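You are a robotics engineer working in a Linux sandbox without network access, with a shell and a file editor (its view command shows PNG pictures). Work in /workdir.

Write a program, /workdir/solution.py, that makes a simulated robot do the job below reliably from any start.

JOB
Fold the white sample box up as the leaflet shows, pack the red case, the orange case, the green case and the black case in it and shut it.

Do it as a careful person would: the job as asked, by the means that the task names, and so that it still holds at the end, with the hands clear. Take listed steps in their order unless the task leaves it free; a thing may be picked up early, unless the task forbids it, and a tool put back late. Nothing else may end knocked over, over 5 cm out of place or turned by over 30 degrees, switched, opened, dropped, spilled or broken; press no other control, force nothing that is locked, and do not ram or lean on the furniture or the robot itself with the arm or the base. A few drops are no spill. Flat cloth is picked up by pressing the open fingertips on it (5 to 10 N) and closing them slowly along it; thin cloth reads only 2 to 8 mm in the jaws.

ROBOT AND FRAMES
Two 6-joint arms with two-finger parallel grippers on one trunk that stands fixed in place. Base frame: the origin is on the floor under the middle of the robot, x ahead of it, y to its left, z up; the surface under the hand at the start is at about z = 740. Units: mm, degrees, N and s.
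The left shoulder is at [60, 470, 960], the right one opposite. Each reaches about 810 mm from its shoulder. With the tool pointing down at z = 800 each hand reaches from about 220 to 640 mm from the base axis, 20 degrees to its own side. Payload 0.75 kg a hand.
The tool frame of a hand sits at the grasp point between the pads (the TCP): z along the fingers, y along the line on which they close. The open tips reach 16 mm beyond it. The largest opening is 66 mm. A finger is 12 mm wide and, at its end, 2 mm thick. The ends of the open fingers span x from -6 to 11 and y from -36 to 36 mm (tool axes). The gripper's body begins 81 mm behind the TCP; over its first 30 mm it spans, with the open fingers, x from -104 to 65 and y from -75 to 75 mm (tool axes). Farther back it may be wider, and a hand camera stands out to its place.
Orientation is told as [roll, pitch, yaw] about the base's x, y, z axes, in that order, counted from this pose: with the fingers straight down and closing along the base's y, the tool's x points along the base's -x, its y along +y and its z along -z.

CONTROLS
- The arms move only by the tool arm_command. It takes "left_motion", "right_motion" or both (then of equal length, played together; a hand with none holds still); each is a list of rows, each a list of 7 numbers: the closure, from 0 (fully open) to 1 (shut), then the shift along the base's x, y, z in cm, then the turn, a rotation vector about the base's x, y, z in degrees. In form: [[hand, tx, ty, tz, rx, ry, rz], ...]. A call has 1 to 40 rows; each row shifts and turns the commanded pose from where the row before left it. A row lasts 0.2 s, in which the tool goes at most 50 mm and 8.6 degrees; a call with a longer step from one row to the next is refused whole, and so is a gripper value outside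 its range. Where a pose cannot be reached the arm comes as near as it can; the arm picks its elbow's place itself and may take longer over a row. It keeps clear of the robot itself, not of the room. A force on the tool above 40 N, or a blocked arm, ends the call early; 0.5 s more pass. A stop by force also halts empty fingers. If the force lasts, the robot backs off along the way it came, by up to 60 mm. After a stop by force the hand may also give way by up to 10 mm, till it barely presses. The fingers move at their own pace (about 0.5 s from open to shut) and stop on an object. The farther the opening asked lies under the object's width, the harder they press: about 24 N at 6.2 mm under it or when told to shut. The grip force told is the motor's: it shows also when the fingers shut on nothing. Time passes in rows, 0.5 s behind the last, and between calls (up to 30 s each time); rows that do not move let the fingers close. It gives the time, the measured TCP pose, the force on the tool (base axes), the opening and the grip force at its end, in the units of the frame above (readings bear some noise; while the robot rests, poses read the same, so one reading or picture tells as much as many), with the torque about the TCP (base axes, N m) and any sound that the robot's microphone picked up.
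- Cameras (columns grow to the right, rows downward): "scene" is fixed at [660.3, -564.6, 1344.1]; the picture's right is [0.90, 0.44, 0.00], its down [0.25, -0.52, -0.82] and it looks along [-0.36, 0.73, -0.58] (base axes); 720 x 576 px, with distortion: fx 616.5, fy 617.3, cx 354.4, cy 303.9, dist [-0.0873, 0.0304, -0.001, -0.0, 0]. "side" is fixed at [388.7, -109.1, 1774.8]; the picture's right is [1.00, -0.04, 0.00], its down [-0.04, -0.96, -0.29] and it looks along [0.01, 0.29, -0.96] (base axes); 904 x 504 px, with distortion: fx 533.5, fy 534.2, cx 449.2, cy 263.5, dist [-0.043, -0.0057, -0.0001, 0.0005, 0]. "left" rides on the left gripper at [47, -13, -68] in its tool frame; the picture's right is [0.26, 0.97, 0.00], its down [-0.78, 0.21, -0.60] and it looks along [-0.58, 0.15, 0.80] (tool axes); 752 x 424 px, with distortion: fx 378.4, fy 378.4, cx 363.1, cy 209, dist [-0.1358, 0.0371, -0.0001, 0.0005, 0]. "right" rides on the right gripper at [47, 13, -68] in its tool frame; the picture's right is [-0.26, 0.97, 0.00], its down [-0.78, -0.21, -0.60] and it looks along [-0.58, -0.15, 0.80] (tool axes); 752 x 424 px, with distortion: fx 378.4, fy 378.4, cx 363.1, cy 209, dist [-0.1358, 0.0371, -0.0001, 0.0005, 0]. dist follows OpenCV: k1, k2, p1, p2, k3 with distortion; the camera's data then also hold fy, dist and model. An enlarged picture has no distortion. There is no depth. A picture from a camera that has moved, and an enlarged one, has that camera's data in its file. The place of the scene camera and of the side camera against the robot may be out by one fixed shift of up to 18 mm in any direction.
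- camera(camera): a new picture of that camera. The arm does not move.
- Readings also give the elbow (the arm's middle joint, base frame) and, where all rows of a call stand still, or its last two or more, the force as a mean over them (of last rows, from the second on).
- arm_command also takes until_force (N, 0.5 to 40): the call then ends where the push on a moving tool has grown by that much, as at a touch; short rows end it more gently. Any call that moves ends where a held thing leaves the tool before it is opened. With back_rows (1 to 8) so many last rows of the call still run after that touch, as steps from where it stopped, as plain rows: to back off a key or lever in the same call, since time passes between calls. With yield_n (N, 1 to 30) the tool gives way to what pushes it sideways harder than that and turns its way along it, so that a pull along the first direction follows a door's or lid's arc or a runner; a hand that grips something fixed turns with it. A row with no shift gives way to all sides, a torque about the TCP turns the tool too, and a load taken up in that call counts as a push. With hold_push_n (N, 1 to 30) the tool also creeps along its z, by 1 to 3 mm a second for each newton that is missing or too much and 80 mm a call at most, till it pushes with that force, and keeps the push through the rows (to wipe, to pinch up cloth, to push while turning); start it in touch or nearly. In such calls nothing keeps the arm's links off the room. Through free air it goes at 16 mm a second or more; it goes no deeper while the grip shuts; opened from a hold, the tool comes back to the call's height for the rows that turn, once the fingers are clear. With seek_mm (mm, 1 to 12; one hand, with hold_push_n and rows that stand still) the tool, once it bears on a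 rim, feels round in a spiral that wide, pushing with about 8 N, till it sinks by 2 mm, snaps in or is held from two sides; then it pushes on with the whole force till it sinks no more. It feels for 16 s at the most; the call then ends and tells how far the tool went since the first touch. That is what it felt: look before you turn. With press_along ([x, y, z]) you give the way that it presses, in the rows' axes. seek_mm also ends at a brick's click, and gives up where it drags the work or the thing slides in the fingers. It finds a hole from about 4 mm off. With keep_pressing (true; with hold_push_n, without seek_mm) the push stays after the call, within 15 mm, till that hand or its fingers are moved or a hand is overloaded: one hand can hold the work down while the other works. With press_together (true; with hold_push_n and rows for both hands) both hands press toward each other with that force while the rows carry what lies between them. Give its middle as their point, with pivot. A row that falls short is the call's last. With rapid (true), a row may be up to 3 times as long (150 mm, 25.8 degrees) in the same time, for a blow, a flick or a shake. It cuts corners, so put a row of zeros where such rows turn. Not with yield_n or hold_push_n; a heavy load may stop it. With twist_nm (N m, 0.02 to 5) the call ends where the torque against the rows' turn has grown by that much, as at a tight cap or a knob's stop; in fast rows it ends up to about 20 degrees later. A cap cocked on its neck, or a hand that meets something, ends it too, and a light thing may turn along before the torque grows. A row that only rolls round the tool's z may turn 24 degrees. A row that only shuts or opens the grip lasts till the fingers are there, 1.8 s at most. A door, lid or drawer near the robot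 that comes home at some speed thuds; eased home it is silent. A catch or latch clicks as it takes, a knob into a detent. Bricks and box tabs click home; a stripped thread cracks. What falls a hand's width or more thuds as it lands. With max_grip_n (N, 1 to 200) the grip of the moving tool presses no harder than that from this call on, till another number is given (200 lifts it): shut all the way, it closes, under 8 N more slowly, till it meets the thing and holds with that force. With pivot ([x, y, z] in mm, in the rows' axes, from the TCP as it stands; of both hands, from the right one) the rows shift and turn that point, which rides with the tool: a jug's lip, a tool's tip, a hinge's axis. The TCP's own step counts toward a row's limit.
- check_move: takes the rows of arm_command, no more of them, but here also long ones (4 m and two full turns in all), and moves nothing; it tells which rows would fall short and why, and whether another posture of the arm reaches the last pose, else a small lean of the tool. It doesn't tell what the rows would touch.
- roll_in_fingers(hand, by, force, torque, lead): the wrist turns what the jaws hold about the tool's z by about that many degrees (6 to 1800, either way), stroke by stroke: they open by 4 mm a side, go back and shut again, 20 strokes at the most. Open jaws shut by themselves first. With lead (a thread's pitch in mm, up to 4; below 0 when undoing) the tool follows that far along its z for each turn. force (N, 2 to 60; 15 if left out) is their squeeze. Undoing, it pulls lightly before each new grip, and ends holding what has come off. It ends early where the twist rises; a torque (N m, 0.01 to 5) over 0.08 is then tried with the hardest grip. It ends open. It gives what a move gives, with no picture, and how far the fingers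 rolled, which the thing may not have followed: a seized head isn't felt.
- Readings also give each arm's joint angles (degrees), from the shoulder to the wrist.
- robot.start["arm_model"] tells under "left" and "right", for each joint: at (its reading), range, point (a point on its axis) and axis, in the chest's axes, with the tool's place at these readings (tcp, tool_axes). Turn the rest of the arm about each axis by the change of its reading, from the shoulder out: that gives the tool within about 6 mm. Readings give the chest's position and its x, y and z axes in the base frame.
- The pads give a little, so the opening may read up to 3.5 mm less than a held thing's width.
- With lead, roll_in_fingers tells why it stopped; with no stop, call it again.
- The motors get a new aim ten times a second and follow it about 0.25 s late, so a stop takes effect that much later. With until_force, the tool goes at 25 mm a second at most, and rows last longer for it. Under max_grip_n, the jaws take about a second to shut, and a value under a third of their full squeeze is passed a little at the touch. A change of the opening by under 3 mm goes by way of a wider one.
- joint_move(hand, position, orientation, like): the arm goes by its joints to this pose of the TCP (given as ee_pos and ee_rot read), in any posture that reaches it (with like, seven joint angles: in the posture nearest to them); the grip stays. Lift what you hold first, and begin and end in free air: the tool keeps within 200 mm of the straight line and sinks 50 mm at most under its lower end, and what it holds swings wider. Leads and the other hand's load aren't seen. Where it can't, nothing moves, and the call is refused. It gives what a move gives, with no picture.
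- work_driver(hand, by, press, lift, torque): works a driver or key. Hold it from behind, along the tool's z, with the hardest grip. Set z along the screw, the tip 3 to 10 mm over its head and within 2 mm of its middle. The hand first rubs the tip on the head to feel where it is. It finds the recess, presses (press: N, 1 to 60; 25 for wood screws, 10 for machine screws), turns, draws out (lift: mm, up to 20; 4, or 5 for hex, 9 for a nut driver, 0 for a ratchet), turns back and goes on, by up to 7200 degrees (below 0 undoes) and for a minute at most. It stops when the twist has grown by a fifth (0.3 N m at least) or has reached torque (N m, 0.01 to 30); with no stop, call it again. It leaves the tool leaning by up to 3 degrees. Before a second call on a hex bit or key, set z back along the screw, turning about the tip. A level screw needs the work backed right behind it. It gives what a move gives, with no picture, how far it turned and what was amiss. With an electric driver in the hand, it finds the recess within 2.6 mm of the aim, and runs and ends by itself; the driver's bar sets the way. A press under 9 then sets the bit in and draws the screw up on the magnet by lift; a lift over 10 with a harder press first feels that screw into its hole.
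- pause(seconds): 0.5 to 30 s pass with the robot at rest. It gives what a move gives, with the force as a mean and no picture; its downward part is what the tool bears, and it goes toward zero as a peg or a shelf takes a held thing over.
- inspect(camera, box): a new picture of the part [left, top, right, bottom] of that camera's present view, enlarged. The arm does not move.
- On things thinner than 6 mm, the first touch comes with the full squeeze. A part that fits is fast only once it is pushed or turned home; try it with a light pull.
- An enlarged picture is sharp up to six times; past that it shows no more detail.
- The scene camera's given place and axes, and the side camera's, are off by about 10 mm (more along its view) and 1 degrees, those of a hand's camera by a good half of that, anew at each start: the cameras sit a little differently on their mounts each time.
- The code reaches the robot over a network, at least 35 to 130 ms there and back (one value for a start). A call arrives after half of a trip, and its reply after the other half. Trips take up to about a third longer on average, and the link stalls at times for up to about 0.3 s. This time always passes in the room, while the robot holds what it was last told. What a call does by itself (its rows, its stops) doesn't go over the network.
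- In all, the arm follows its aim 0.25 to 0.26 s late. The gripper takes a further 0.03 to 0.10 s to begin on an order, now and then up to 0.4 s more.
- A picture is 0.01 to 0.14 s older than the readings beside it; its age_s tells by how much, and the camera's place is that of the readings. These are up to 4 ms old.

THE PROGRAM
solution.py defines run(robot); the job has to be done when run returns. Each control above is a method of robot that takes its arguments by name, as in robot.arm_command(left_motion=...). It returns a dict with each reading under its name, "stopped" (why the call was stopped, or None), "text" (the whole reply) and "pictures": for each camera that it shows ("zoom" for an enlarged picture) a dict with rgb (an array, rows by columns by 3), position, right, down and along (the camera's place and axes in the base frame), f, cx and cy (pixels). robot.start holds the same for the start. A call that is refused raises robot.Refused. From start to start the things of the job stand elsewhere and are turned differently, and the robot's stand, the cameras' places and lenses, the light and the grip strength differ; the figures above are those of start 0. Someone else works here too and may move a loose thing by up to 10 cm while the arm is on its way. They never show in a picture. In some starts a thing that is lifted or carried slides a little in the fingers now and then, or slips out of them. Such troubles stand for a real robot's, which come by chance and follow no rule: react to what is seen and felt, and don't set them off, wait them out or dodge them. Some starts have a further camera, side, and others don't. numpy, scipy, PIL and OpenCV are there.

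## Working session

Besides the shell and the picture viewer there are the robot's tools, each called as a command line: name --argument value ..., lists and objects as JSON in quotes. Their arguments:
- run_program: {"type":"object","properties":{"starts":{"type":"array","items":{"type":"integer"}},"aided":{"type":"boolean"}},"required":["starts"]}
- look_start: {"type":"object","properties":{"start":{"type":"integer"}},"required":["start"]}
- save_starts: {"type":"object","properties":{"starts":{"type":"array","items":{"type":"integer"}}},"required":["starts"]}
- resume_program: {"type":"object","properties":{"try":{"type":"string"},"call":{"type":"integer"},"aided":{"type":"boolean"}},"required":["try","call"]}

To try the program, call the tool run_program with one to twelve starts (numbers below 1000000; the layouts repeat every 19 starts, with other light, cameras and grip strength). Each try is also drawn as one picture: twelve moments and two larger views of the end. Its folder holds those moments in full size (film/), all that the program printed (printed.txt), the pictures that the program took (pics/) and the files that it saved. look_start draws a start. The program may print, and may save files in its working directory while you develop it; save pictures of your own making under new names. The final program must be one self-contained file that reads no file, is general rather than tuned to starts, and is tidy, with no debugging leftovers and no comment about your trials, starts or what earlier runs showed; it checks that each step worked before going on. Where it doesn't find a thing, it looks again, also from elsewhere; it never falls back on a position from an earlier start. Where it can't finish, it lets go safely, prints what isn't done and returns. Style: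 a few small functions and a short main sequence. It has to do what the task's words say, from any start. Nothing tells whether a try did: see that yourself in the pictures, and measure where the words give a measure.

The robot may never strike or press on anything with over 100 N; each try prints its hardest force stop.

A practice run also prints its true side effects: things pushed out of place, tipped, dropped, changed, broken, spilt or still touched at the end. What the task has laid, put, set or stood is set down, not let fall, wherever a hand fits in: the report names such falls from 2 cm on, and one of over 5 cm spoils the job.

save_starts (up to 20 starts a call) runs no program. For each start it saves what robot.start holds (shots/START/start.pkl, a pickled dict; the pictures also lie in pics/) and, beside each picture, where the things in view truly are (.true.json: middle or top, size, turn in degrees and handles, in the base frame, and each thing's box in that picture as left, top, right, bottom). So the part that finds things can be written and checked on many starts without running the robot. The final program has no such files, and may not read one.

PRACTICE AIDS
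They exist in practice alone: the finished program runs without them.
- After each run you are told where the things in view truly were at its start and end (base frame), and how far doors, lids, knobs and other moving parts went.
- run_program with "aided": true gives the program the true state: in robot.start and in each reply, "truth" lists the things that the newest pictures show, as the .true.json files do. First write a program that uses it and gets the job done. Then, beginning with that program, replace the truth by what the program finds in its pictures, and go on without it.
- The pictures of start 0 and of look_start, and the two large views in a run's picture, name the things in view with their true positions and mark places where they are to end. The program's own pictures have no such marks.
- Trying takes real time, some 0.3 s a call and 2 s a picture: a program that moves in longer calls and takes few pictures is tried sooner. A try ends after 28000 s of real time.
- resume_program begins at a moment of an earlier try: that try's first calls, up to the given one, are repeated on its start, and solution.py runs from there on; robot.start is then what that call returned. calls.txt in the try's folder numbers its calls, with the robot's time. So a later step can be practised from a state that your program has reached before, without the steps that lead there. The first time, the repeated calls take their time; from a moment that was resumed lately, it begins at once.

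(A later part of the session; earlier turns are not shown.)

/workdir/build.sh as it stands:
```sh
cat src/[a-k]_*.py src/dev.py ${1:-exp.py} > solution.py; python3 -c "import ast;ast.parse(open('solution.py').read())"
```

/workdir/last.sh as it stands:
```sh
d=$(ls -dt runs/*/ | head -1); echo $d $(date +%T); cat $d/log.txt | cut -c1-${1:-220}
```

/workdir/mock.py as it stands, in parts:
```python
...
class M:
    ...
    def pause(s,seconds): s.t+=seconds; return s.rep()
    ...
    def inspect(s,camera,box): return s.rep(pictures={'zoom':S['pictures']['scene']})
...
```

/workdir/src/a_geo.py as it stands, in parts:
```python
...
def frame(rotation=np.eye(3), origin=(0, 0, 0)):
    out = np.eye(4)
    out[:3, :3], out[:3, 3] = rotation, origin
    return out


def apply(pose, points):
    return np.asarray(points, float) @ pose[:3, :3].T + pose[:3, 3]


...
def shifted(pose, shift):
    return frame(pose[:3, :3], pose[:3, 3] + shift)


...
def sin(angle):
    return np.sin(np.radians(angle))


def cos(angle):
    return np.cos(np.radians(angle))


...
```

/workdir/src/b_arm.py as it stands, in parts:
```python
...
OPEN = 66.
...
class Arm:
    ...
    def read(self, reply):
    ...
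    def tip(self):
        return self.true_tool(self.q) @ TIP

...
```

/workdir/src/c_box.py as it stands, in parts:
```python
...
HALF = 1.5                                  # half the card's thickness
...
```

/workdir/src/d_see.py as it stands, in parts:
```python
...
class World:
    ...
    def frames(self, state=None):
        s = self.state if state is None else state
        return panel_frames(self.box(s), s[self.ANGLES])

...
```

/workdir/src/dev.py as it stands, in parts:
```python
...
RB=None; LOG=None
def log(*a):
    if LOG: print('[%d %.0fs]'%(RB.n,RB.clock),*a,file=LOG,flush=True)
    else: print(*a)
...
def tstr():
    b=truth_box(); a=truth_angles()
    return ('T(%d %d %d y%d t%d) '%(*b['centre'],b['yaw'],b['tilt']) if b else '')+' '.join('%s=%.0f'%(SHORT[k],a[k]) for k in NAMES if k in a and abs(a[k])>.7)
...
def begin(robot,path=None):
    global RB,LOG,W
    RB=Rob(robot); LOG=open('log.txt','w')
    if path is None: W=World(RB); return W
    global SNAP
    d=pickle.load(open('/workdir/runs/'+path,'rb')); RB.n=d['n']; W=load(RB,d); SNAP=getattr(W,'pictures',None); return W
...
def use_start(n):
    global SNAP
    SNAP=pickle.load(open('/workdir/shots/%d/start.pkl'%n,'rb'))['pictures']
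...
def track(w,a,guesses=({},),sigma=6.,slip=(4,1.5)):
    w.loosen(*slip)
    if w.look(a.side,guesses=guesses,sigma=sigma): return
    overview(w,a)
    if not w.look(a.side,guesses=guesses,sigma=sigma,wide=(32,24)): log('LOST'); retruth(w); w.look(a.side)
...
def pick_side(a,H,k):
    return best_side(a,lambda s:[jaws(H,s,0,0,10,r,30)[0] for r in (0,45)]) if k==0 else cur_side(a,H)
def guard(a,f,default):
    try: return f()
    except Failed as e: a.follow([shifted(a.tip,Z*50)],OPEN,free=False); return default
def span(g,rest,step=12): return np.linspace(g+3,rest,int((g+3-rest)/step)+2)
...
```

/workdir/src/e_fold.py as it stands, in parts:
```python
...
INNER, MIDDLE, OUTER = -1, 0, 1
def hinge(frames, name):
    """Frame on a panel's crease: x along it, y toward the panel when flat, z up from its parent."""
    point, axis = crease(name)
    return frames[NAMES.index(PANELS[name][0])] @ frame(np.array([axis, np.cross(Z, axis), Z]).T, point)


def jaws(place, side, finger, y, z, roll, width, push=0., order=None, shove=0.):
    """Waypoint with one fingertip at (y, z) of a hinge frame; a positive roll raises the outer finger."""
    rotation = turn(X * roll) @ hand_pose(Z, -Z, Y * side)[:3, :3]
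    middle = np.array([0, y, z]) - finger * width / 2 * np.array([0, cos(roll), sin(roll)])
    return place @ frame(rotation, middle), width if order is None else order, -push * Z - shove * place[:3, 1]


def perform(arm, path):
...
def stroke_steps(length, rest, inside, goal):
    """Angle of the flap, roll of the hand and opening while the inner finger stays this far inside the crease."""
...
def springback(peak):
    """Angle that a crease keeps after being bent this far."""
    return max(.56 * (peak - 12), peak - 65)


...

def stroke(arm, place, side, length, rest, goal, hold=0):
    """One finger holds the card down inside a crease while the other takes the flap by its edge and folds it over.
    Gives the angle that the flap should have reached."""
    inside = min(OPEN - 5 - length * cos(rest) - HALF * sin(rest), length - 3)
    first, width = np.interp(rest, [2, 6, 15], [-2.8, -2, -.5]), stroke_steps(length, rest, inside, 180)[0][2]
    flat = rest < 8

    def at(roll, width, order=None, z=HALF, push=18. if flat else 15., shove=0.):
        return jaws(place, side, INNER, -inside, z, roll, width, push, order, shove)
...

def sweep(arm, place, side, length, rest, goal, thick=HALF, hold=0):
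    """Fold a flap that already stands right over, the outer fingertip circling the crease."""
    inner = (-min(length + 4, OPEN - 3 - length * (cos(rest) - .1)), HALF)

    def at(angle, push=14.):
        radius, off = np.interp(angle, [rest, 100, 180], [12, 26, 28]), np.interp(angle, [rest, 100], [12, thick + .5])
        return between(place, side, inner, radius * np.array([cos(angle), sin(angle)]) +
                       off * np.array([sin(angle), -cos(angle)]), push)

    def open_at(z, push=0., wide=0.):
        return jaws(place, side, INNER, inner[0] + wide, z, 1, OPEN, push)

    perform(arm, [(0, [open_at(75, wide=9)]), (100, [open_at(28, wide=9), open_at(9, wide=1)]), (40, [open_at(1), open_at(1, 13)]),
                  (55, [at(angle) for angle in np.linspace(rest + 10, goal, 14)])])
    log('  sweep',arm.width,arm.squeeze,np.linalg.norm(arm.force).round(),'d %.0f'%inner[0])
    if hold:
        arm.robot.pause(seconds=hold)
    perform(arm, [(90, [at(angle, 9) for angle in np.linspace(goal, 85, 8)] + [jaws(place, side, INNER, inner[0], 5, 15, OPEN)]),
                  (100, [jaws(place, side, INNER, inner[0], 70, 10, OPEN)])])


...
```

run_program --starts '[18,37,10,9]' --aided true

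```text
start 18: the program ran to its end; ended at 838 s after 443 calls; force stops 0; side effects: none; picture: runs/050_start18/film.png
truly, at the start (base frame, mm): white sample box middle [404.0, 214.0, 741.0], turned 31.0 degrees; case middle [617.0, 96.0, 748.0], turned -80.0 degrees; white sample box inside top [403.0, 216.0, 743.0], turned 31.0 degrees; case middle [542.0, -77.0, 748.0], turned 33.0 degrees; case middle [657.0, -128.0, 748.0], turned 2.0 degrees; case middle [413.0, -58.0, 748.0], turned -4.0 degrees; white sample box left side middle [311.0, 158.0, 741.0], turned to 0.0 degrees (shut 90.0, open 0.0); white sample box front wall middle [451.0, 137.0, 741.0], turned to -0.0 degrees (shut 90.0, open 0.0); white sample box left front ear middle [360.0, 79.0, 741.0], turned to -0.0 degrees (shut 90.0, open 0.0); white sample box wall top middle [464.0, 116.0, 741.0], turned to -0.0 degrees (shut 90.0, open 0.0); white sample box back wall middle [356.0, 292.0, 741.0], turned to -0.0 degrees (shut 90.0, open 0.0); white sample box left back ear middle [265.0, 235.0, 741.0], turned to 0.0 degrees (shut 90.0, open 0.0); white sample box inner wall middle [477.0, 95.0, 741.0], turned to 0.0 degrees (shut 90.0, open 0.0); white sample box right side middle [496.0, 271.0, 741.0], turned to 0.0 degrees (shut 90.0, open 0.0); white sample box right front ear middle [544.0, 191.0, 741.0], turned to -0.0 degrees (shut 90.0, open 0.0); white sample box right back ear middle [449.0, 347.0, 741.0], turned to 0.0 degrees (shut 90.0, open 0.0)
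truly, at the end (base frame, mm): white sample box middle [259.0, 324.0, 742.0], turned -11.0 degrees; case middle [617.0, 96.0, 748.0], turned -80.0 degrees; white sample box inside top [259.0, 326.0, 743.0], turned -11.0 degrees; case middle [542.0, -77.0, 748.0], turned 33.0 degrees; case middle [657.0, -128.0, 748.0], turned 2.0 degrees; case middle [413.0, -58.0, 748.0], turned -4.0 degrees; white sample box left side middle [152.0, 345.0, 742.0], turned to 0.2 degrees (shut 90.0, open 0.0); white sample box front wall middle [242.0, 235.0, 742.0], turned to -0.2 degrees (shut 90.0, open 0.0); white sample box back wall middle [276.0, 414.0, 742.0], turned to 0.1 degrees (shut 90.0, open 0.0); white sample box right side middle [357.0, 306.0, 759.0], turned to 52.8 degrees (shut 90.0, open 0.0); white sample box left front ear middle [135.0, 253.0, 742.0], turned to 0.6 degrees (shut 90.0, open 0.0); white sample box wall top middle [237.0, 211.0, 742.0], turned to 0.0 degrees (shut 90.0, open 0.0); white sample box left back ear middle [169.0, 433.0, 742.0], turned to 0.3 degrees (shut 90.0, open 0.0); white sample box inner wall middle [233.0, 187.0, 742.0], turned to 0.2 degrees (shut 90.0, open 0.0); white sample box right front ear middle [341.0, 214.0, 757.0], turned to -4.5 degrees (shut 90.0, open 0.0); white sample box right back ear middle [374.0, 394.0, 758.0], turned to -3.7 degrees (shut 90.0, open 0.0)
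truly, parts that move: white sample box left side turns from 90 (shut) to 0 (open) degrees: 0 at the start, 0 to 0.2 on the way, 0.2 at the end; white sample box front wall turns from 90 (shut) to 0 (open) degrees: -0 at the start, -0.3 to 1 on the way, -0.2 at the end; white sample box left front ear turns from 90 (shut) to 0 (open) degrees: -0 at the start, -0 to 1.1 on the way, 0.6 at the end; white sample box wall top turns from 90 (shut) to 0 (open) degrees: -0 at the start, -0.1 to 0.7 on the way, 0 at the end; white sample box back wall turns from 90 (shut) to 0 (open) degrees: -0 at the start, -0.4 to 1.5 on the way, 0.1 at the end; white sample box left back ear turns from 90 (shut) to 0 (open) degrees: 0 at the start, 0 to 0.4 on the way, 0.3 at the end; white sample box inner wall turns from 90 (shut) to 0 (open) degrees: 0 at the start, -0.1 to 0.2 on the way, 0.2 at the end; white sample box right side turns from 90 (shut) to 0 (open) degrees: 0 at the start, 0 to 142.5 on the way, 52.8 at the end

start 37: the program ran to its end; ended at 863 s after 406 calls; force stops 4, the hardest at 40 N; side effects: none; picture: runs/050_start37/film.png
truly, at the start (base frame, mm): white sample box middle [404.0, 214.0, 741.0], turned 31.0 degrees; case middle [617.0, 96.0, 748.0], turned -80.0 degrees; white sample box inside top [403.0, 216.0, 743.0], turned 31.0 degrees; case middle [542.0, -77.0, 748.0], turned 33.0 degrees; case middle [657.0, -128.0, 748.0], turned 2.0 degrees; case middle [413.0, -58.0, 748.0], turned -4.0 degrees; white sample box left side middle [311.0, 158.0, 741.0], turned to 0.0 degrees (shut 90.0, open 0.0); white sample box left front ear middle [360.0, 79.0, 741.0], turned to -0.0 degrees (shut 90.0, open 0.0); white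 sample box left back ear middle [265.0, 235.0, 741.0], turned to 0.0 degrees (shut 90.0, open 0.0); white sample box front wall middle [451.0, 137.0, 741.0], turned to -0.0 degrees (shut 90.0, open 0.0); white sample box back wall middle [356.0, 292.0, 741.0], turned to -0.0 degrees (shut 90.0, open 0.0); white sample box wall top middle [464.0, 116.0, 741.0], turned to -0.0 degrees (shut 90.0, open 0.0); white sample box inner wall middle [477.0, 95.0, 741.0], turned to 0.0 degrees (shut 90.0, open 0.0); white sample box left lid wing middle [227.0, 316.0, 741.0], turned to 0.0 degrees (shut 90.0, open 0.0); white sample box lid middle [312.0, 365.0, 741.0], turned to -0.0 degrees (shut 90.0, open 0.0); white sample box right side middle [496.0, 271.0, 741.0], turned to 0.0 degrees (shut 90.0, open 0.0)
truly, at the end (base frame, mm): white sample box middle [298.0, 383.0, 742.0], turned 8.0 degrees; case middle [617.0, 96.0, 748.0], turned -80.0 degrees; white sample box inside top [298.0, 385.0, 743.0], turned 8.0 degrees; case middle [542.0, -77.0, 748.0], turned 33.0 degrees; case middle [657.0, -128.0, 748.0], turned 2.0 degrees; case middle [413.0, -58.0, 748.0], turned -4.0 degrees; white sample box front wall middle [311.0, 294.0, 742.0], turned to 0.3 degrees (shut 90.0, open 0.0); white sample box wall top middle [314.0, 269.0, 742.0], turned to 9.5 degrees (shut 90.0, open 0.0); white sample box right front ear middle [375.0, 318.0, 769.0], turned to 68.3 degrees (shut 90.0, open 0.0); white sample box inner wall middle [318.0, 245.0, 746.0], turned to -0.7 degrees (shut 90.0, open 0.0); white sample box left front ear middle [217.0, 278.0, 761.0], turned to -4.5 degrees (shut 90.0, open 0.0); white sample box right side middle [389.0, 396.0, 763.0], turned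 to 75.7 degrees (shut 90.0, open 0.0); white sample box left side middle [206.0, 370.0, 762.0], turned to 72.3 degrees (shut 90.0, open 0.0); white sample box right back ear middle [357.0, 467.0, 768.0], turned to 69.6 degrees (shut 90.0, open 0.0); white sample box left back ear middle [218.0, 445.0, 769.0], turned to 73.3 degrees (shut 90.0, open 0.0); white sample box back wall middle [285.0, 473.0, 742.0], turned to -0.3 degrees (shut 90.0, open 0.0)
truly, parts that move: white sample box left side turns from 90 (shut) to 0 (open) degrees: 0 at the start, 0 to 142.8 on the way, 72.3 at the end; white sample box left front ear turns from 90 (shut) to 0 (open) degrees: -0 at the start, -16.3 to 0.4 on the way, -4.5 at the end; white sample box left back ear turns from 90 (shut) to 0 (open) degrees: 0 at the start, -16.2 to 136.7 on the way, 73.3 at the end; white sample box front wall turns from 90 (shut) to 0 (open) degrees: -0 at the start, -3.1 to 0.8 on the way, 0.3 at the end; white sample box back wall turns from 90 (shut) to 0 (open) degrees: -0 at the start, -0.6 to 0.3 on the way, -0.3 at the end; white sample box wall top turns from 90 (shut) to 0 (open) degrees: -0 at the start, -0.1 to 35.6 on the way, 9.5 at the end; white sample box inner wall turns from 90 (shut) to 0 (open) degrees: 0 at the start, -1.4 to 14.1 on the way, -0.7 at the end; white sample box left lid wing turns from 90 (shut) to 0 (open) degrees: 0 at the start, 0 to 0.2 on the way, 0.2 at the end

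start 10: the program ran to its end; ended at 898 s after 448 calls; force stops 1, the hardest at 40 N; side effects: none; picture: runs/050_start10/film.png
truly, at the start (base frame, mm): white sample box middle [362.0, 224.0, 741.0], turned 41.0 degrees; case middle [480.0, -24.0, 748.0], turned -53.0 degrees; white sample box inside top [361.0, 225.0, 743.0], turned 41.0 degrees; case middle [525.0, -98.0, 748.0], turned -70.0 degrees; case middle [630.0, -169.0, 748.0], turned 17.0 degrees; case middle [606.0, 70.0, 748.0], turned 88.0 degrees; white sample box right side middle [444.0, 295.0, 741.0], turned to 0.0 degrees (shut 90.0, open 0.0); white sample box right front ear middle [505.0, 225.0, 741.0], turned to -0.0 degrees (shut 90.0, open 0.0); white sample box right back ear middle [385.0, 363.0, 741.0], turned to 0.0 degrees (shut 90.0, open 0.0); white sample box front wall middle [422.0, 155.0, 741.0], turned to -0.0 degrees (shut 90.0, open 0.0); white sample box wall top middle [438.0, 137.0, 741.0], turned to -0.0 degrees (shut 90.0, open 0.0); box leaflet middle [622.0, 428.0, 873.0], turned -49.0 degrees; white sample box back wall middle [303.0, 293.0, 741.0], turned to -0.0 degrees (shut 90.0, open 0.0); white sample box inner wall middle [454.0, 118.0, 741.0], turned to 0.0 degrees (shut 90.0, open 0.0); white sample box right lid wing middle [319.0, 424.0, 741.0], turned to 0.0 degrees (shut 90.0, open 0.0); white sample box left side middle [281.0, 153.0, 741.0], turned to 0.0 degrees (shut 90.0, open 0.0)
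truly, at the end (base frame, mm): white sample box middle [293.0, 175.0, 741.0], turned 42.0 degrees; case middle [480.0, -24.0, 748.0], turned -53.0 degrees; white sample box inside top [291.0, 176.0, 743.0], turned 42.0 degrees; case middle [525.0, -98.0, 748.0], turned -70.0 degrees; case middle [630.0, -169.0, 748.0], turned 17.0 degrees; case middle [606.0, 70.0, 748.0], turned 88.0 degrees; white sample box back wall middle [231.0, 242.0, 742.0], turned to 0.1 degrees (shut 90.0, open 0.0); white sample box right back ear middle [300.0, 303.0, 762.0], turned to -1.2 degrees (shut 90.0, open 0.0); white sample box right side middle [361.0, 237.0, 762.0], turned to 75.3 degrees (shut 90.0, open 0.0); white sample box left back ear middle [152.0, 169.0, 742.0], turned to 0.4 degrees (shut 90.0, open 0.0); white sample box left side middle [213.0, 102.0, 742.0], turned to 0.5 degrees (shut 90.0, open 0.0); white sample box lid middle [174.0, 305.0, 742.0], turned to -0.1 degrees (shut 90.0, open 0.0); white sample box front wall middle [354.0, 108.0, 742.0], turned to 0.2 degrees (shut 90.0, open 0.0); white sample box left lid wing middle [100.0, 241.0, 742.0], turned to 0.0 degrees (shut 90.0, open 0.0); white sample box right front ear middle [424.0, 168.0, 762.0], turned to -1.2 degrees (shut 90.0, open 0.0); white sample box wall top middle [371.0, 89.0, 742.0], turned to -0.1 degrees (shut 90.0, open 0.0)
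truly, parts that move: white sample box right side turns from 90 (shut) to 0 (open) degrees: 0 at the start, 0 to 140.4 on the way, 75.3 at the end; white sample box right front ear turns from 90 (shut) to 0 (open) degrees: -0 at the start, -11.9 to -0 on the way, -1.2 at the end; white sample box right back ear turns from 90 (shut) to 0 (open) degrees: 0 at the start, -11.9 to 0.1 on the way, -1.2 at the end; white sample box front wall turns from 90 (shut) to 0 (open) degrees: -0 at the start, -0 to 0.5 on the way, 0.2 at the end; white sample box wall top turns from 90 (shut) to 0 (open) degrees: -0 at the start, -0.1 to -0 on the way, -0.1 at the end; white sample box back wall turns from 90 (shut) to 0 (open) degrees: -0 at the start, -0 to 0.2 on the way, 0.1 at the end; white sample box inner wall turns from 90 (shut) to 0 (open) degrees: 0 at the start, 0 to 0 on the way, -0 at the end; white sample box right lid wing turns from 90 (shut) to 0 (open) degrees: 0 at the start, 0 to 0.2 on the way, 0.2 at the end

start 9: the program ran to its end; ended at 937 s after 446 calls; force stops 3, the hardest at 40 N; side effects: none; picture: runs/050_start9/film.png
truly, at the start (base frame, mm): white sample box middle [348.0, 253.0, 741.0], turned 37.0 degrees; case middle [596.0, 92.0, 748.0], turned 157.0 degrees; white sample box inside top [347.0, 254.0, 743.0], turned 37.0 degrees; case middle [465.0, 46.0, 748.0], turned -69.0 degrees; case middle [365.0, 17.0, 748.0], turned 172.0 degrees; case middle [575.0, 233.0, 748.0], turned -148.0 degrees; white sample box right back ear middle [381.0, 389.0, 741.0], turned to 0.0 degrees (shut 90.0, open 0.0); white sample box right lid wing middle [320.0, 455.0, 741.0], turned to 0.0 degrees (shut 90.0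, open 0.0); box leaflet middle [498.0, 576.0, 873.0], turned -41.0 degrees; white sample box left front ear middle [316.0, 114.0, 741.0], turned to -0.0 degrees (shut 90.0, open 0.0); white sample box back wall middle [294.0, 326.0, 741.0], turned to -0.0 degrees (shut 90.0, open 0.0); white sample box right side middle [435.0, 317.0, 741.0], turned to 0.0 degrees (shut 90.0, open 0.0); white sample box lid middle [243.0, 395.0, 741.0], turned to -0.0 degrees (shut 90.0, open 0.0); white sample box inner wall middle [431.0, 140.0, 741.0], turned to 0.0 degrees (shut 90.0, open 0.0); white sample box wall top middle [417.0, 160.0, 741.0], turned to -0.0 degrees (shut 90.0, open 0.0); white sample box lid flap middle [195.0, 460.0, 741.0], turned to 0.0 degrees (shut 90.0, open 0.0)
truly, at the end (base frame, mm): white sample box middle [265.0, 195.0, 742.0], turned 38.0 degrees; case middle [596.0, 92.0, 748.0], turned 157.0 degrees; white sample box inside top [264.0, 196.0, 743.0], turned 38.0 degrees; case middle [465.0, 46.0, 748.0], turned -69.0 degrees; case middle [365.0, 17.0, 748.0], turned 172.0 degrees; case middle [575.0, 233.0, 748.0], turned -148.0 degrees; white sample box right back ear middle [284.0, 323.0, 762.0], turned to -0.6 degrees (shut 90.0, open 0.0); white sample box back wall middle [210.0, 267.0, 742.0], turned to 0.0 degrees (shut 90.0, open 0.0); white sample box right side middle [339.0, 251.0, 762.0], turned to 74.3 degrees (shut 90.0, open 0.0); white sample box lid middle [158.0, 335.0, 742.0], turned to -0.0 degrees (shut 90.0, open 0.0); white sample box left back ear middle [125.0, 201.0, 742.0], turned to 0.3 degrees (shut 90.0, open 0.0); white sample box left side middle [180.0, 129.0, 742.0], turned to 0.4 degrees (shut 90.0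, open 0.0); white sample box right lid wing middle [234.0, 397.0, 742.0], turned to 0.4 degrees (shut 90.0, open 0.0); white sample box front wall middle [321.0, 123.0, 742.0], turned to 0.1 degrees (shut 90.0, open 0.0); white sample box right front ear middle [395.0, 178.0, 762.0], turned to -0.5 degrees (shut 90.0, open 0.0); white sample box left lid wing middle [79.0, 277.0, 742.0], turned to -0.0 degrees (shut 90.0, open 0.0)
truly, parts that move: white sample box right back ear turns from 90 (shut) to 0 (open) degrees: 0 at the start, -0.6 to 0.3 on the way, -0.6 at the end; white sample box right lid wing turns from 90 (shut) to 0 (open) degrees: 0 at the start, 0 to 0.4 on the way, 0.4 at the end; white sample box left front ear turns from 90 (shut) to 0 (open) degrees: -0 at the start, -0 to 0.2 on the way, 0.2 at the end; white sample box back wall turns from 90 (shut) to 0 (open) degrees: -0 at the start, -0 to 0.2 on the way, 0 at the end; white sample box right side turns from 90 (shut) to 0 (open) degrees: 0 at the start, -0.1 to 134.4 on the way, 74.3 at the end; white sample box lid turns from 90 (shut) to 0 (open) degrees: -0 at the start, -0.2 to -0 on the way, -0 at the end; white sample box inner wall turns from 90 (shut) to 0 (open) degrees: 0 at the start, 0 to 0 on the way, -0 at the end; white sample box wall top turns from 90 (shut) to 0 (open) degrees: -0 at the start, -0.1 to -0 on the way, -0.1 at the end
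```

```bash
cd /workdir; ls -dt runs/*/ | head -4; for d in $(ls -dt runs/*/ | head -4); do echo $d; grep -v '    r[0-9-]' $d/log.txt | grep -E 'look|!!|LOST|CKPT|Error|Fail' | sed -E 's/.*\| T\(([^)]*)\)//; s/stopped in row//; s/\(left hand\)//' | cut -c1-70 | awk '{printf "%s; ", $0}' | sed -E 's/ +/ /g' | cut -c1-2600; echo; done
```

```text
runs/050_start37/
runs/050_start9/
runs/050_start10/
runs/050_start18/
runs/050_start37/
 ; ; ; ; s+=4; s+=12; s+=20; [46 85s] !! 13 : the force on the tool passed its limit at 40 N (t; s+=31; s+=63; s+=76; s+=79 fe+=-4 be+=-4; s+=81 fe+=-5 be+=-5; s+=81 s-=4 fe+=-5; s+=80 s-=10; s+=80 s-=22; [120 239s] !! 1 : the held thing left the tool; the commanded pose; s+=80 s-=29; s+=80 s-=51 fe+=-5; s+=80 s-=72 fe+=-5 fe-=-1 be-=-1; s+=80 s-=76 fe+=-5 fe-=-1 be+=-5 be-=-1; [152 314s] !! 12 : the force on the tool passed its limit at 40 N ; s+=80 s-=79 fe+=-5 fe-=-2 be+=-5 be-=-2; [159 329s] !! 12 : the force on the tool passed its limit at 40 N ; s+=80 s-=81 fe+=-5 fe-=-4 be+=-5 be-=-4; [162 334s] CKPT a; s+=77 s-=80 fe+=70 fe-=-4 be+=-5 be-=-4; s+=76 s-=80 fe+=70 fe-=-4 be+=71 be-=-4; s+=76 s-=76 fe+=70 fe-=-4 be+=71 be-=71 F=1; s+=76 s-=73 fe+=69 fe-=-4 be+=71 be-=74 F=1; s+=76 s-=72 fe+=69 fe-=-4 be+=71 be-=75; s+=76 s-=72 fe+=69 fe-=-4 be+=71 be-=75; s+=76 s-=72 fe+=69 fe-=-4 be+=71 be-=75; s+=76 s-=72 fe+=69 fe-=-4 be+=71 be-=75; [215 522s] CKPT b; s+=76 s-=72 fe+=69 fe-=-4 be+=70 be-=75 rim=3 in=-1; s+=76 s-=72 fe+=69 fe-=-4 be+=70 be-=74 rim=5 in=-1; s+=76 s-=72 fe+=69 fe-=-4 be+=70 be-=74 rim=6 in=-1; s+=76 s-=72 fe+=69 fe-=-4 be+=70 be-=74 rim=8 in=-1; s+=76 s-=72 fe+=69 fe-=-4 be+=70 be-=74 rim=8 in=-1; s+=76 s-=72 fe+=69 fe-=-4 be+=70 be-=74 rim=13; s+=76 s-=72 fe+=69 fe-=-4 be+=70 be-=74 rim=14; s+=76 s-=72 fe+=69 fe-=-4 be+=70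 be-=74 rim=15 in=-1; s+=76 s-=72 fe+=68 fe-=-4 be+=70 be-=74 rim=16; [317 711s] CKPT c; s+=76 s-=72 fe+=68 fe-=-4 be+=70 be-=74 rim=10 in=-1; s+=76 s-=72 fe+=68 fe-=-4 be+=70 be-=74 rim=10; s+=76 s-=72 fe+=68 fe-=-4 be+=70 be-=73 rim=10; s+=76 s-=72 fe+=68 fe-=-4 be+=70 be-=73 rim=9 in=-1; s+=76 s-=72 fe+=68 fe-=-4 be+=70 be-=73 rim=9 in=-1; s+=76 s-=72 fe+=68 fe-=-4 be+=70 be-=73 rim=9 in=-1; [384 846s] CKPT d; [406 863s] !! 1 : the force on the tool passed its limit at 40 N (; raise Failed(f'the {self.side} arm was {stop}'); <run_path>.Failed: the left arm was 1 : the force on the tool passed ; 

runs/050_start9/
 ; ; ; ; s+=1; s+=11; [37 63s] !! 4 : the force on the tool passed its limit at 40 N (th; s+=16; [45 78s] !! 1 : the force on the tool passed its limit at 40 N (th; s+=17; [53 93s] !! 2 : the force on the tool passed its limit at 40 N (th; s+=19; s+=28; s+=38; s+=57; [84 163s] !! 26 : the held thing left the tool; the commanded pose; s+=74; s+=74; s+=74; s+=74; s+=74; s+=74; s+=74; s+=74; s+=74; s+=74; s+=74; [181 309s] CKPT a; s+=74; s+=74; s+=74; s+=74; s+=74; s+=74; s+=74; s+=74; s+=74; s+=74; [262 574s] CKPT b; s+=74; s+=74; s+=74; s+=74; s+=74; s+=74; s+=74; s+=74; s+=74; [353 710s] CKPT c; s+=74; s+=74; s+=74; s+=74; s+=74; s+=74; s+=74; s+=74; s+=74; s+=74; s+=74; s+=74; [420 910s] CKPT d; 

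runs/050_start10/
 ; ; ; ; s+=12; s+=18; s+=26; s+=22; [53 107s] !! 12 : the force on the tool passed its limit at 40 N (; s+=26; s+=23; [70 145s] !! 15 : the held thing left the tool; the commanded pose; s+=34; s+=56; s+=75 fe+=-1 be+=-1; s+=75 fe+=-1; s+=75 fe+=-1; s+=75 fe+=-1; s+=75 fe+=-1; s+=75 fe+=-1; s+=75 fe+=-1; s+=75 fe+=-1; s+=75 fe+=-1; s+=75 fe+=-1; [179 318s] CKPT a; s+=75 fe+=-1 be+=-1; s+=75 fe+=-1 be+=-1; s+=75 fe+=-1 be+=-1; s+=75 fe+=-1 be+=-1; s+=75 fe+=-1 be+=-1; s+=75 fe+=-1 be+=-1; s+=75 fe+=-1 be+=-1; s+=75 fe+=-1 be+=-1; s+=75 fe+=-1 be+=-1; s+=75 fe+=-1 be+=-1; s+=75 fe+=-1 be+=-1; s+=75 fe+=-1 be+=-1; [276 642s] CKPT b; s+=75 fe+=-1 be+=-1; s+=75 fe+=-1 be+=-1; s+=75 fe+=-1 be+=-1; s+=75 fe+=-1 be+=-1; s+=75 fe+=-1 be+=-1; s+=75 fe+=-1 be+=-1; s+=75 fe+=-1 be+=-1; s+=75 fe+=-1 be+=-1; s+=75 fe+=-1 be+=-1; [367 775s] CKPT c; s+=75 fe+=-1 be+=-1; s+=75 fe+=-1 be+=-1; s+=75 fe+=-1 be+=-1; s+=75 fe+=-1 be+=-1; s+=75 fe+=-1 be+=-1; s+=75 fe+=-1 be+=-1; [422 874s] CKPT d; 

runs/050_start18/
 ; ; ; ; ; s+=10; s+=18; s+=18; s+=31; s+=55; s+=75 fe+=-1 be+=-1; s+=78 fe+=-2 be+=-2; s+=80 fe+=-5 be+=-5; s+=80 fe+=-5; s+=80 fe+=-5; s+=80 fe+=-5; s+=80 fe+=-5; s+=80 fe+=-5; s+=80 fe+=-5; s+=80 fe+=-5; s+=80 fe+=-5; s+=80 fe+=-5; [173 294s] CKPT a; s+=74 fe+=-5 fe-=1 be+=-5; [181 318s] LOST; s+=74 fe+=-5 fe-=1 be+=-5; s+=52 fe+=-6 fe-=1 be+=-4; s+=52 fe+=-5 fe-=1 be+=-4; s+=52 fe-=1 be+=-4; s+=52 be+=-4; s+=52 be+=-4; [228 458s] !! 4 : the arm was blocked (arm near the robot's body);; s+=52 fe+=-5 be+=-4; s+=52 fe+=-5 be+=-4; s+=52 fe+=-5 be+=-4; s+=52 fe+=-5 be+=-4; s+=52 fe+=-5 be+=-4; s+=52 fe+=-5 be+=-4; [257 545s] CKPT b; s+=53 fe+=-4 be+=-4; s+=53 fe+=-4 be+=-4; s+=53 fe+=-4 be+=-4; s+=53 fe+=-4 be+=-4; s+=53 fe+=-4 be+=-4; s+=53 fe+=-4 be+=-4; s+=53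 fe+=-4 be+=-4; s+=53 fe+=-4 be+=-4; s+=53 fe+=-4 be+=-4; s+=53 fe+=-4 be+=-4; [350 681s] CKPT c; s+=53 fe+=-4 be+=-4; s+=53 fe+=-4 be+=-4; s+=53 fe+=-4 be+=-4; s+=53 fe+=-4 be+=-4; s+=53 fe+=-4 be+=-4; s+=53 fe+=-4 be+=-4; [417 815s] CKPT d; 
```

```bash
cd /workdir && for n in 18 10; do echo == $n; grep -v fingers runs/050_start$n/log.txt | sed -E 's/ +/ /g; s/look left//' | awk -F'|' '{ if ($0 ~ /T\(/) print $1; else printf "%s;", $0 }' | sed -E 's/\[[0-9]+ [0-9]+s\]//g; s/plan /p/g' | cut -c1-230 | sed -n 5,19p; done
```

```text
== 18
  0.85/274 [405.3 216.9 31.6] 
 [-0.8 1.1 -0.6 3.5 0.7 -4. -0.1 -0. -0.3 -1.3 2.1 0.1 3.1 4.8 0. -0.2 0.1]; r5 49.6 10.3 p55.0 25.0; r10 49.2 10.0 p54.8 25.0; r15 48.8 8.5 p54.6 24.0; r20 48.4 8.0 p54.2 25.0; r25 40.8 0.1 p53.7 19.0; peak 40.8 0.1 planned 32 d=
 r20 55.5 8.3 p57.5 23.0; r45 42.2 0.1 p51.6 19.0; peak 42.2 0.1 planned 68 d=17 19.0;  0.89/112 [382.2 209.3 31.2] s+=19 
 r20 48.4 0.0 p54.1 17.0; r45 35.2 0.1 p47.7 15.0; peak 35.2 0.1 planned 76 d=16 15.0;  0.89/114 [374. 209.8 31.6] s+=19 
 r20 52.5 0.1 p55.6 23.0; r45 40.4 0.0 p48.2 16.0; peak 40.4 0.0 planned 78 d=18 16.0;  0.89/110 [357.2 205. 32.5] s+=31 
 r20 44.2 0.0 p49.9 21.0; r45 26.2 0.0 p40.2 14.0; peak 26.2 0.0 planned 93 d=18 14.0;  0.78/112 [350.1 204.2 33.2] s+=55 
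 peak 17.3 8.9 planned 149 d=35 22.0;  0.77/128 [342.2 202.5 33.4] s+=74 
 sweep 27.5 5.0 21.0 d -47;  0.80/147 [336. 203.2 33.2] s+=78 fe+=-2 
 sweep 28.1 6.0 20.0 d -47;  0.85/160 [330.8 204.2 33.6] s+=80 fe+=-4 
 r5 42.8 0.1 p55.0 6.0; peak 42.8 0.1 planned 6 d=12 6.0;  0.93/172 [330.2 203.5 33.3] s+=80 fe+=-4 
 r5 44.8 0.0 p55.0 2.0; peak 44.8 0.0 planned 6 d=12 2.0;  0.89/218 [329.9 203.8 33.3] s+=80 s-=1 fe+=-5 
 r5 44.7 0.0 p55.0 7.0; peak 44.7 0.0 planned 6 d=12 7.0;  0.88/222 [329.7 203.9 33.3] s+=80 s-=1 fe+=-5 
 r5 45.3 0.1 p55.0 3.0; peak 45.3 0.1 planned 6 d=12 3.0;  0.89/226 [329.6 204. 33.3] s+=80 s-=2 fe+=-5 
 r5 45.0 0.1 p55.0 3.0; peak 45.0 0.1 planned 6 d=12 3.0;  0.89/229 [329.6 203.8 33.3] s+=80 s-=2 fe+=-6 
 r5 45.1 0.0 p55.0 4.0; peak 45.1 0.0 planned 6 d=12 4.0;  0.89/230 [329.6 203.5 33.4] s+=80 s-=1 fe+=-6 
== 10
 [-0. 0.3 0. -0.6 -1.2 1.1 -0. -0. -1.1 0.8 1.8 0.5 5.4 -5. 0.1 0.2 0.6]; r5 57.1 12.6 p57.1 26.0; r10 57.0 11.9 p56.9 27.0; r15 56.5 9.6 p56.6 25.0; r20 55.3 7.4 p56.1 22.0; r25 47.2 0.1 p55.5 21.0; peak 47.2 0.1 planned 33 d=14 
 r20 55.0 8.3 p57.3 22.0; r45 42.1 0.1 p51.0 21.0; peak 42.1 0.1 planned 71 d=17 21.0;  0.90/128 [349.2 211.4 41.2] s+=18 
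 r20 54.1 5.3 p55.9 21.0; r45 39.4 0.2 p48.4 21.0; peak 39.4 0.2 planned 78 d=18 21.0;  0.91/128 [339.9 205.7 41.8] s+=27 
 r20 45.6 0.0 p52.9 18.0; r45 28.8 0.0 p43.6 17.0; peak 28.8 0.0 planned 89 d=19 17.0;  0.89/118 [335.2 205. 42.6] s+=23 
 !! stopped in row 12 (left hand): the force on the tool passed its limit at 40 N (the readings are from after the stop); the commanded pose is now the measured one;  0.91/140 [331.7 203.3 42.6] s+=27 
 r20 50.3 4.2 p52.7 20.0; r45 35.0 0.1 p43.4 20.0; peak 35.0 0.1 planned 89 d=18 20.0;  0.90/119 [324. 197.8 43. ] s+=23 
 r20 50.9 0.0 p54.0 17.0; !! stopped in row 15 (left hand): the held thing left the tool; the commanded pose is now the measured one; r45 38.8 0.1 p45.7 22.0; peak 38.8 0.1 planned 84 d=18 22.0;  0.89/114 [307.6 186.5 43.3] s+=36 
 peak 28.2 0.1 planned 114 d=25 25.0;  0.79/121 [300.7 179.9 43. ] s+=57 
 peak 18.5 2.8 planned 149 d=36 24.0;  0.78/131 [295.8 173.7 42.6] s+=76 
 r5 42.4 0.1 p55.0 11.0; peak 42.4 0.1 planned 6 d=12 11.0;  0.88/249 [294. 173.2 42.4] s+=75 s-=2 
 r5 44.8 0.2 p55.0 14.0; peak 44.8 0.2 planned 6 d=12 14.0;  0.90/247 [293.9 173.4 42.5] s+=75 s-=3 fe+=-1 
 r5 45.1 0.1 p55.0 12.0; peak 45.1 0.1 planned 6 d=12 12.0;  0.89/251 [293.4 173.6 42.5] s+=75 s-=2 fe+=-2 
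 r5 45.1 0.1 p55.0 15.0; peak 45.1 0.1 planned 6 d=12 15.0;  0.88/252 [293.6 173.4 42.5] s+=75 s-=3 fe+=-3 
 r5 45.0 0.1 p55.0 13.0; peak 45.0 0.1 planned 6 d=12 13.0;  0.89/252 [293.7 173.6 42.4] s+=75 s-=3 fe+=-3 
 r5 44.9 0.0 p55.0 13.0; peak 44.9 0.0 planned 6 d=12 13.0;  0.89/257 [293.7 173.8 42.4] s+=75 s-=3 fe+=-4 
```

```bash
cd /workdir && python3 - <<'E'
s=open('src/e_fold.py').read()
a=s.index('def stroke(arm'); b=s.index('def sweep')
s=s[:a]+'''def stand(arm, place, side, inside, roll, push, wide=0.):
    """Come down with open fingers until the inner one presses on the card; gives the hinge frame as it was felt."""
    def at(z, push=0., wide=0.):
        return jaws(place, side, INNER, wide - inside, z, roll, OPEN, push)

    perform(arm, [(0, [at(65, wide=wide)]), (100, [at(28, wide=wide), at(9)]), (40, [at(1), at(HALF, push)])])
    for _ in range(3):
        missing = push + 2 - arm.force[2]
        if missing < 3:
            break
        place = shifted(place, -Z * min(missing / 3, 4))
        perform(arm, [(40, [at(HALF, push)])])
    log('  stand',arm.force,(place[2,3]-741.5).round(1))
    return place


def let_go(arm, place, side, inside, roll, opening):
    """Open the fingers round the inner one, so that the flap springs back without dragging the box, and rise."""
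    def at(width, z=HALF, push=0.):
        return jaws(place, side, INNER, -inside, z, roll, min(width, OPEN), push)

    perform(arm, [(60, [at(width, push=8) for width in np.arange(arm.width, min(arm.width + opening, OPEN), 3.4)] +
                   [at(arm.width + opening, 5)]), (100, [jaws(place, side, INNER, -inside, 60, min(roll, 20), OPEN)])])


def stroke(arm, place, side, length, rest, goal, hold=0, watch=None):
    """One finger holds the card down inside a crease while the other takes the flap by its edge and folds it over.
    Gives the angle that the flap should have reached."""
    inside = min(OPEN - 5 - length * cos(rest) - HALF * sin(rest), length - 3)
    first, width = np.interp(rest, [2, 6, 15], [-2.8, -2, -.5]), stroke_steps(length, rest, inside, 180)[0][2]
    flat = rest < 8
    place = stand(arm, place, side, inside, first, 14, 5 * (not flat))

    def at(roll, width, order=None, push=18. if flat else 16., shove=0.):
        return jaws(place, side, INNER, -inside, HALF, roll, width, push, order, shove)

    if rest < 35:
        for extra in (5, 8.5, 12):
            perform(arm, [(40, [at(first, width + 4 - extra / 2, width - extra, push=13 + extra / 4)])])
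            if watch: watch('c%d'%extra)
            if arm.squeeze > (9 if flat else 4):
                break
        held = apply(np.linalg.inv(place), arm.tip[:3, 3])[1] - arm.width / 2
        inside -= np.clip(width - arm.width + .5, -3, 6)
        place = place @ frame(origin=Y * (held + inside))
    steps = [step for step in stroke_steps(length, rest, inside, goal) if step[1] <= (25 if flat else 45)]
    if rest < 35:
        for k, (angle, roll, width) in enumerate(steps[1:]):
            width += arm.width - steps[k][2]
            perform(arm, [(20 if flat else 30, [at(roll, width, min(width - 6, arm.grip), shove=3)])])
            log('    r%.0f'%roll,arm.width,arm.squeeze,'o%.1f'%arm.grip,'plan %.1f %.0f'%(steps[k+1][2],angle),arm.force.round())
            if watch: watch('r%d'%roll)
            if arm.width < arm.grip + .6 and (flat or watch is None):
                break
    else:
        preload = np.interp([angle - roll for angle, roll, _ in steps], [30, 60], [5, 2])
        perform(arm, [(55, [at(r, w, min(w - load, arm.grip)) for (_, r, w), load in zip(steps, preload)])])
        angle, roll, _ = steps[-1]
    if hold:
        arm.robot.pause(seconds=hold)
    log('  peak',arm.width,arm.squeeze,'planned %.0f d=%.0f'%(angle,inside),np.linalg.norm(arm.force).round())
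    let_go(arm, place, side, inside, roll, np.interp(angle, [40, 90, 140], [8, 20, 45]))
    return angle


'''+s[b:]
open('src/e_fold.py','w').write(s)
E
cat > exp.py <<'E'
def main(robot):
    w=begin(robot,'013_start18/ck_cal.pkl'); use_start(18); a=w.arms['left']; name='side+'; mids=0
    for k in range(6):
        rest=w.angle(name); H=hinge(w.frames(),name); s=pick_side(a,H,k)
        def watch(tag):
            z=RB.inspect(camera='left',box=[190,90,550,290])['pictures']['zoom']; os.makedirs('dbg',exist_ok=True); cv2.imwrite('dbg/%03d_z%s.jpg'%(RB.n,tag),z['rgb'][...,::-1])
            p=apply(np.linalg.inv(H)@a.tip,[0,-s*a.width/2,0]); r=np.degrees(np.arcsin(s*a.tip[2,1]))
            log('      ',tag,tstr(),'A',p,'roll %.1f'%r,a.width,a.squeeze)
        reach=guard(a,lambda:stroke(a,H,s,42.8,rest,150,watch=watch if rest>=8 else None),60)
        track(w,a,[{name:x} for x in span(max(springback(reach),rest),rest)])
        mids+=rest>=8
        if mids==2: break
E
sh build.sh;  N=5 python3 mock.py 18 013_start18/ck_cal.pkl
```

```text
[48 38s]        r45 T(404 214 741 y31 t0)  A [ -9.2 -33.7 -30.6] roll 43.1 26.294775458363958 10.0
[48 38s]   peak 26.294775458363958 10.0 planned 73 d=17 1.0
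[56 48s]   stand [ 0.5  0.  -0.9] -12.0
[57 53s]   peak 33.59560630189007 10.0 planned 117 d=26 1.0
```

resume_program --try "013_start18" --call 8 --aided true

```text
start 18: the program ran to its end; ended at 114 s after 89 calls; force stops 0; side effects: none; picture: runs/051_start18/film.png
truly, at the start (base frame, mm): white sample box middle [404.0, 214.0, 741.0], turned 31.0 degrees; case middle [617.0, 96.0, 748.0], turned -80.0 degrees; white sample box inside top [403.0, 216.0, 743.0], turned 31.0 degrees; case middle [542.0, -77.0, 748.0], turned 33.0 degrees; case middle [657.0, -128.0, 748.0], turned 2.0 degrees; case middle [413.0, -58.0, 748.0], turned -4.0 degrees; white sample box left side middle [311.0, 158.0, 741.0], turned to 0.0 degrees (shut 90.0, open 0.0); white sample box front wall middle [451.0, 137.0, 741.0], turned to -0.0 degrees (shut 90.0, open 0.0); white sample box left front ear middle [360.0, 79.0, 741.0], turned to -0.0 degrees (shut 90.0, open 0.0); white sample box wall top middle [464.0, 116.0, 741.0], turned to -0.0 degrees (shut 90.0, open 0.0); white sample box back wall middle [356.0, 292.0, 741.0], turned to -0.0 degrees (shut 90.0, open 0.0); white sample box left back ear middle [265.0, 235.0, 741.0], turned to 0.0 degrees (shut 90.0, open 0.0); white sample box inner wall middle [477.0, 95.0, 741.0], turned to 0.0 degrees (shut 90.0, open 0.0); white sample box right side middle [496.0, 271.0, 741.0], turned to 0.0 degrees (shut 90.0, open 0.0); white sample box right front ear middle [544.0, 191.0, 741.0], turned to -0.0 degrees (shut 90.0, open 0.0); white sample box right back ear middle [449.0, 347.0, 741.0], turned to 0.0 degrees (shut 90.0, open 0.0)
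truly, at the end (base frame, mm): white sample box middle [365.0, 195.0, 741.0], turned 35.0 degrees; case middle [617.0, 96.0, 748.0], turned -80.0 degrees; white sample box inside top [364.0, 197.0, 743.0], turned 35.0 degrees; case middle [542.0, -77.0, 748.0], turned 33.0 degrees; case middle [657.0, -128.0, 748.0], turned 2.0 degrees; case middle [413.0, -58.0, 748.0], turned -4.0 degrees; white sample box right side middle [450.0, 255.0, 754.0], turned to 36.4 degrees (shut 90.0, open 0.0); white sample box right front ear middle [503.0, 178.0, 754.0], turned to 0.2 degrees (shut 90.0, open 0.0); white sample box right back ear middle [398.0, 328.0, 754.0], turned to 0.6 degrees (shut 90.0, open 0.0); white sample box front wall middle [416.0, 121.0, 742.0], turned to 0.9 degrees (shut 90.0, open 0.0); white sample box back wall middle [313.0, 270.0, 742.0], turned to 0.0 degrees (shut 90.0, open 0.0); white sample box wall top middle [431.0, 100.0, 742.0], turned to -0.1 degrees (shut 90.0, open 0.0); white sample box inner wall middle [445.0, 80.0, 742.0], turned to -0.1 degrees (shut 90.0, open 0.0); white sample box right lid wing middle [343.0, 398.0, 742.0], turned to 0.1 degrees (shut 90.0, open 0.0); box leaflet middle [628.0, 419.0, 873.0], turned -51.0 degrees; white sample box lid middle [264.0, 340.0, 742.0], turned to -0.0 degrees (shut 90.0, open 0.0)
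truly, parts that move: white sample box left side turns from 90 (shut) to 0 (open) degrees: 0 at the start, 0 to 0.3 on the way, 0.3 at the end; white sample box front wall turns from 90 (shut) to 0 (open) degrees: -0 at the start, -0 to 0.9 on the way, 0.9 at the end; white sample box left front ear turns from 90 (shut) to 0 (open) degrees: -0 at the start, -0 to -0 on the way, -0 at the end; white sample box wall top turns from 90 (shut) to 0 (open) degrees: -0 at the start, -0.1 to -0 on the way, -0.1 at the end; white sample box back wall turns from 90 (shut) to 0 (open) degrees: -0 at the start, -0 to 0.3 on the way, 0 at the end; white sample box left back ear turns from 90 (shut) to 0 (open) degrees: 0 at the start, 0 to 0 on the way, 0 at the end; white sample box inner wall turns from 90 (shut) to 0 (open) degrees: 0 at the start, -0.1 to 0 on the way, -0.1 at the end; white sample box right side turns from 90 (shut) to 0 (open) degrees: 0 at the start, 0 to 79.1 on the way, 36.4 at the end
```

```bash
cd /workdir && sh last.sh 130 | sed -E 's/ +/ /g'
```

```text
runs/051_start18/ 20:55:42
[11 18s] stand [ 0.5 1.1 14.7] 0.0
[14 23s] r5 55.6 10.5 o52.5 plan 56.0 7 [14. -1. 19.]
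[15 24s] r10 51.5 0.1 o52.5 plan 55.8 13 [10. -2. 19.]
[15 24s] peak 51.5 0.1 planned 13 d=13 22.0
[18 27s] look left 0.91/139 [404.7 216.9 31.8] | T(405 215 741 y32 t0) 
[21 32s] stand [12.7 -4.4 14.8] 0.0
[25 37s] r5 50.0 13.3 o45.5 plan 55.0 6 [14. -1. 18.]
[26 39s] r10 49.5 12.7 o45.5 plan 54.8 13 [14. -1. 20.]
[27 40s] r15 43.7 0.1 o45.5 plan 54.6 19 [12. -3. 19.]
[27 40s] peak 43.7 0.1 planned 19 d=12 22.0
[30 43s] look left 0.90/131 [401.8 216.2 32. ] | T(402 215 741 y32 t0) 
[34 48s] stand [ 0.5 0.2 14.2] -1.2
[38 54s] r5 49.4 13.9 o45.2 plan 55.0 6 [13. -1. 21.]
[39 56s] r10 48.9 13.0 o45.2 plan 54.8 13 [12. -1. 21.]
[40 57s] r15 48.7 11.4 o45.2 plan 54.6 19 [12. -2. 22.]
[41 59s] r20 48.2 9.4 o45.2 plan 54.2 26 [12. -2. 20.]
[42 60s] r25 40.1 0.0 o41.7 plan 53.7 32 [ 6. 1. 16.]
[42 60s] peak 40.1 0.0 planned 32 d=12 17.0
[45 64s] look left 0.88/117 [397.3 213.1 32.3] s+=10 | T(398 212 741 y32 t0) s+=9
[48 69s] stand [ 0.8 1.1 15.3] 0.0
[50 70s] c5 T(397 212 741 y32 t0) s+=10 A [ 2.5 -17.3 0.8] roll -1.4 59.3 8.7
[51 72s] r5 58.8 7.1 o55.9 plan 58.6 13 [16. -4. 18.]
[52 72s] r5 T(397 212 741 y32 t0) s+=19 A [ 2.5 -17.5 1. ] roll 4.9 58.8 7.1
[53 74s] r10 56.1 11.1 o52.4 plan 58.3 19 [15. -3. 19.]
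[54 74s] r10 T(396 212 741 y32 t0) s+=26 A [ 2.3 -16.1 1. ] roll 10.3 56.1 11.1
[55 76s] r15 55.2 7.9 o52.4 plan 57.8 26 [18. -4. 16.]
[56 76s] r15 T(396 212 741 y32 t0) s+=33 A [ 2.4 -16.3 1. ] roll 15.0 55.2 7.9
[57 77s] r20 50.3 5.6 o48.5 plan 57.1 33 [13. -3. 19.]
[58 77s] r20 T(393 210 741 y32 t0) s+=36 A [ 1.6 -14.7 1.2] roll 20.0 50.3 5.6
[59 79s] r25 46.0 4.1 o44.7 plan 56.2 40 [15. -4. 18.]
[60 79s] r25 T(390 209 741 y32 t0) s+=38 A [ 0.9 -13.2 1.3] roll 25.0 46.0 4.1
[61 80s] r30 42.1 3.7 o40.4 plan 55.2 47 [11. 0. 16.]
[62 80s] r30 T(385 205 741 y33 t0) s+=40 A [ 0.3 -15.1 1.6] roll 30.0 42.1 3.7
[63 82s] r35 38.8 8.2 o36.3 plan 54.1 54 [ 8. 2. 20.]
[64 82s] r35 T(383 204 741 y33 t0) s+=43 A [ -0.2 -13.9 2.7] roll 35.0 38.8 8.2
[65 83s] r40 38.7 17.8 o32.8 plan 52.9 60 [10. 1. 20.]
[66 83s] r40 T(383 204 741 y33 t0) s+=48 A [ -0.1 -14.7 2.5] roll 40.2 38.7 17.8
[67 85s] r45 38.4 17.6 o32.8 plan 51.6 67 [10. 0. 20.]
[68 85s] r45 T(382 203 741 y33 t0) s+=53 A [ -0.2 -15.6 2.6] roll 45.1 38.4 17.6
[68 85s] peak 38.4 17.6 planned 67 d=16 22.0
[71 88s] look left 0.88/113 [381.9 207. 34. ] s+=23 | T(382 205 741 y34 t0) s+=22
[74 94s] stand [ 5.5 -3.5 17.1] 0.0
[76 95s] c5 T(382 205 741 y34 t0) s+=24 A [ 0.6 -21.9 0.6] roll -0.9 59.5 12.5
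[77 97s] r5 58.0 8.0 o55.6 plan 58.4 26 [15. -4. 16.]
[78 97s] r5 T(382 205 741 y34 t0) s+=33 A [ 0.8 -21.7 0.8] roll 4.7 58.0 8.0
[79 98s] r10 53.2 4.2 o52.3 plan 57.6 33 [12. -2. 20.]
[80 98s] r10 T(380 204 741 y34 t0) s+=41 A [ 0.4 -20. 0.7] roll 10.0 53.2 4.2
[81 100s] r15 50.0 8.6 o47.7 plan 56.5 41 [ 9. -1. 21.]
[82 100s] r15 T(380 204 741 y34 t0) s+=48 A [ 0.6 -18.8 1. ] roll 15.1 50.0 8.6
[83 102s] r20 44.5 1.8 o44.0 plan 55.2 48 [12. -3. 19.]
[84 102s] r20 T(377 202 741 y34 t0) s+=53 A [ 0.1 -16.9 0.9] roll 20.0 44.5 1.8
[85 103s] r25 38.6 4.0 o37.0 plan 53.8 55 [ 8. 2. 17.]
[86 103s] r25 T(372 199 741 y34 t0) s+=56 A [ -0.3 -16.2 1.4] roll 25.1 38.6 4.0
[87 105s] r30 35.0 6.5 o32.5 plan 52.2 63 [10. 1. 17.]
[88 105s] r30 T(367 195 741 y35 t0) s+=59 A [ -1.3 -17.7 1.7] roll 29.9 35.0 6.5
[89 106s] r35 34.1 16.4 o28.5 plan 50.3 70 [ 7. 3. 23.]
[90 106s] r35 T(367 195 741 y35 t0) s+=65 A [ -1.2 -17.7 2.2] roll 35.3 34.1 16.4
[91 108s] r40 32.1 10.7 o28.5 plan 48.4 77 [ 8. 2. 22.]
[92 108s] r40 T(367 195 741 y35 t0) s+=71 A [ -1.1 -17.8 3.6] roll 40.3 32.1 10.7
[93 110s] r45 28.8 12.3 o25.2 plan 46.3 84 [ 5. 3. 26.]
[94 110s] r45 T(367 194 741 y35 t0) s+=79 A [ -0.8 -18.1 6.7] roll 45.3 28.8 12.3
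[94 110s] peak 28.8 12.3 planned 84 d=19 27.0
[97 114s] look left 0.88/115 [364.8 196. 35.1] s+=35 | T(365 195 741 y35 t0) s+=36 F=1
```

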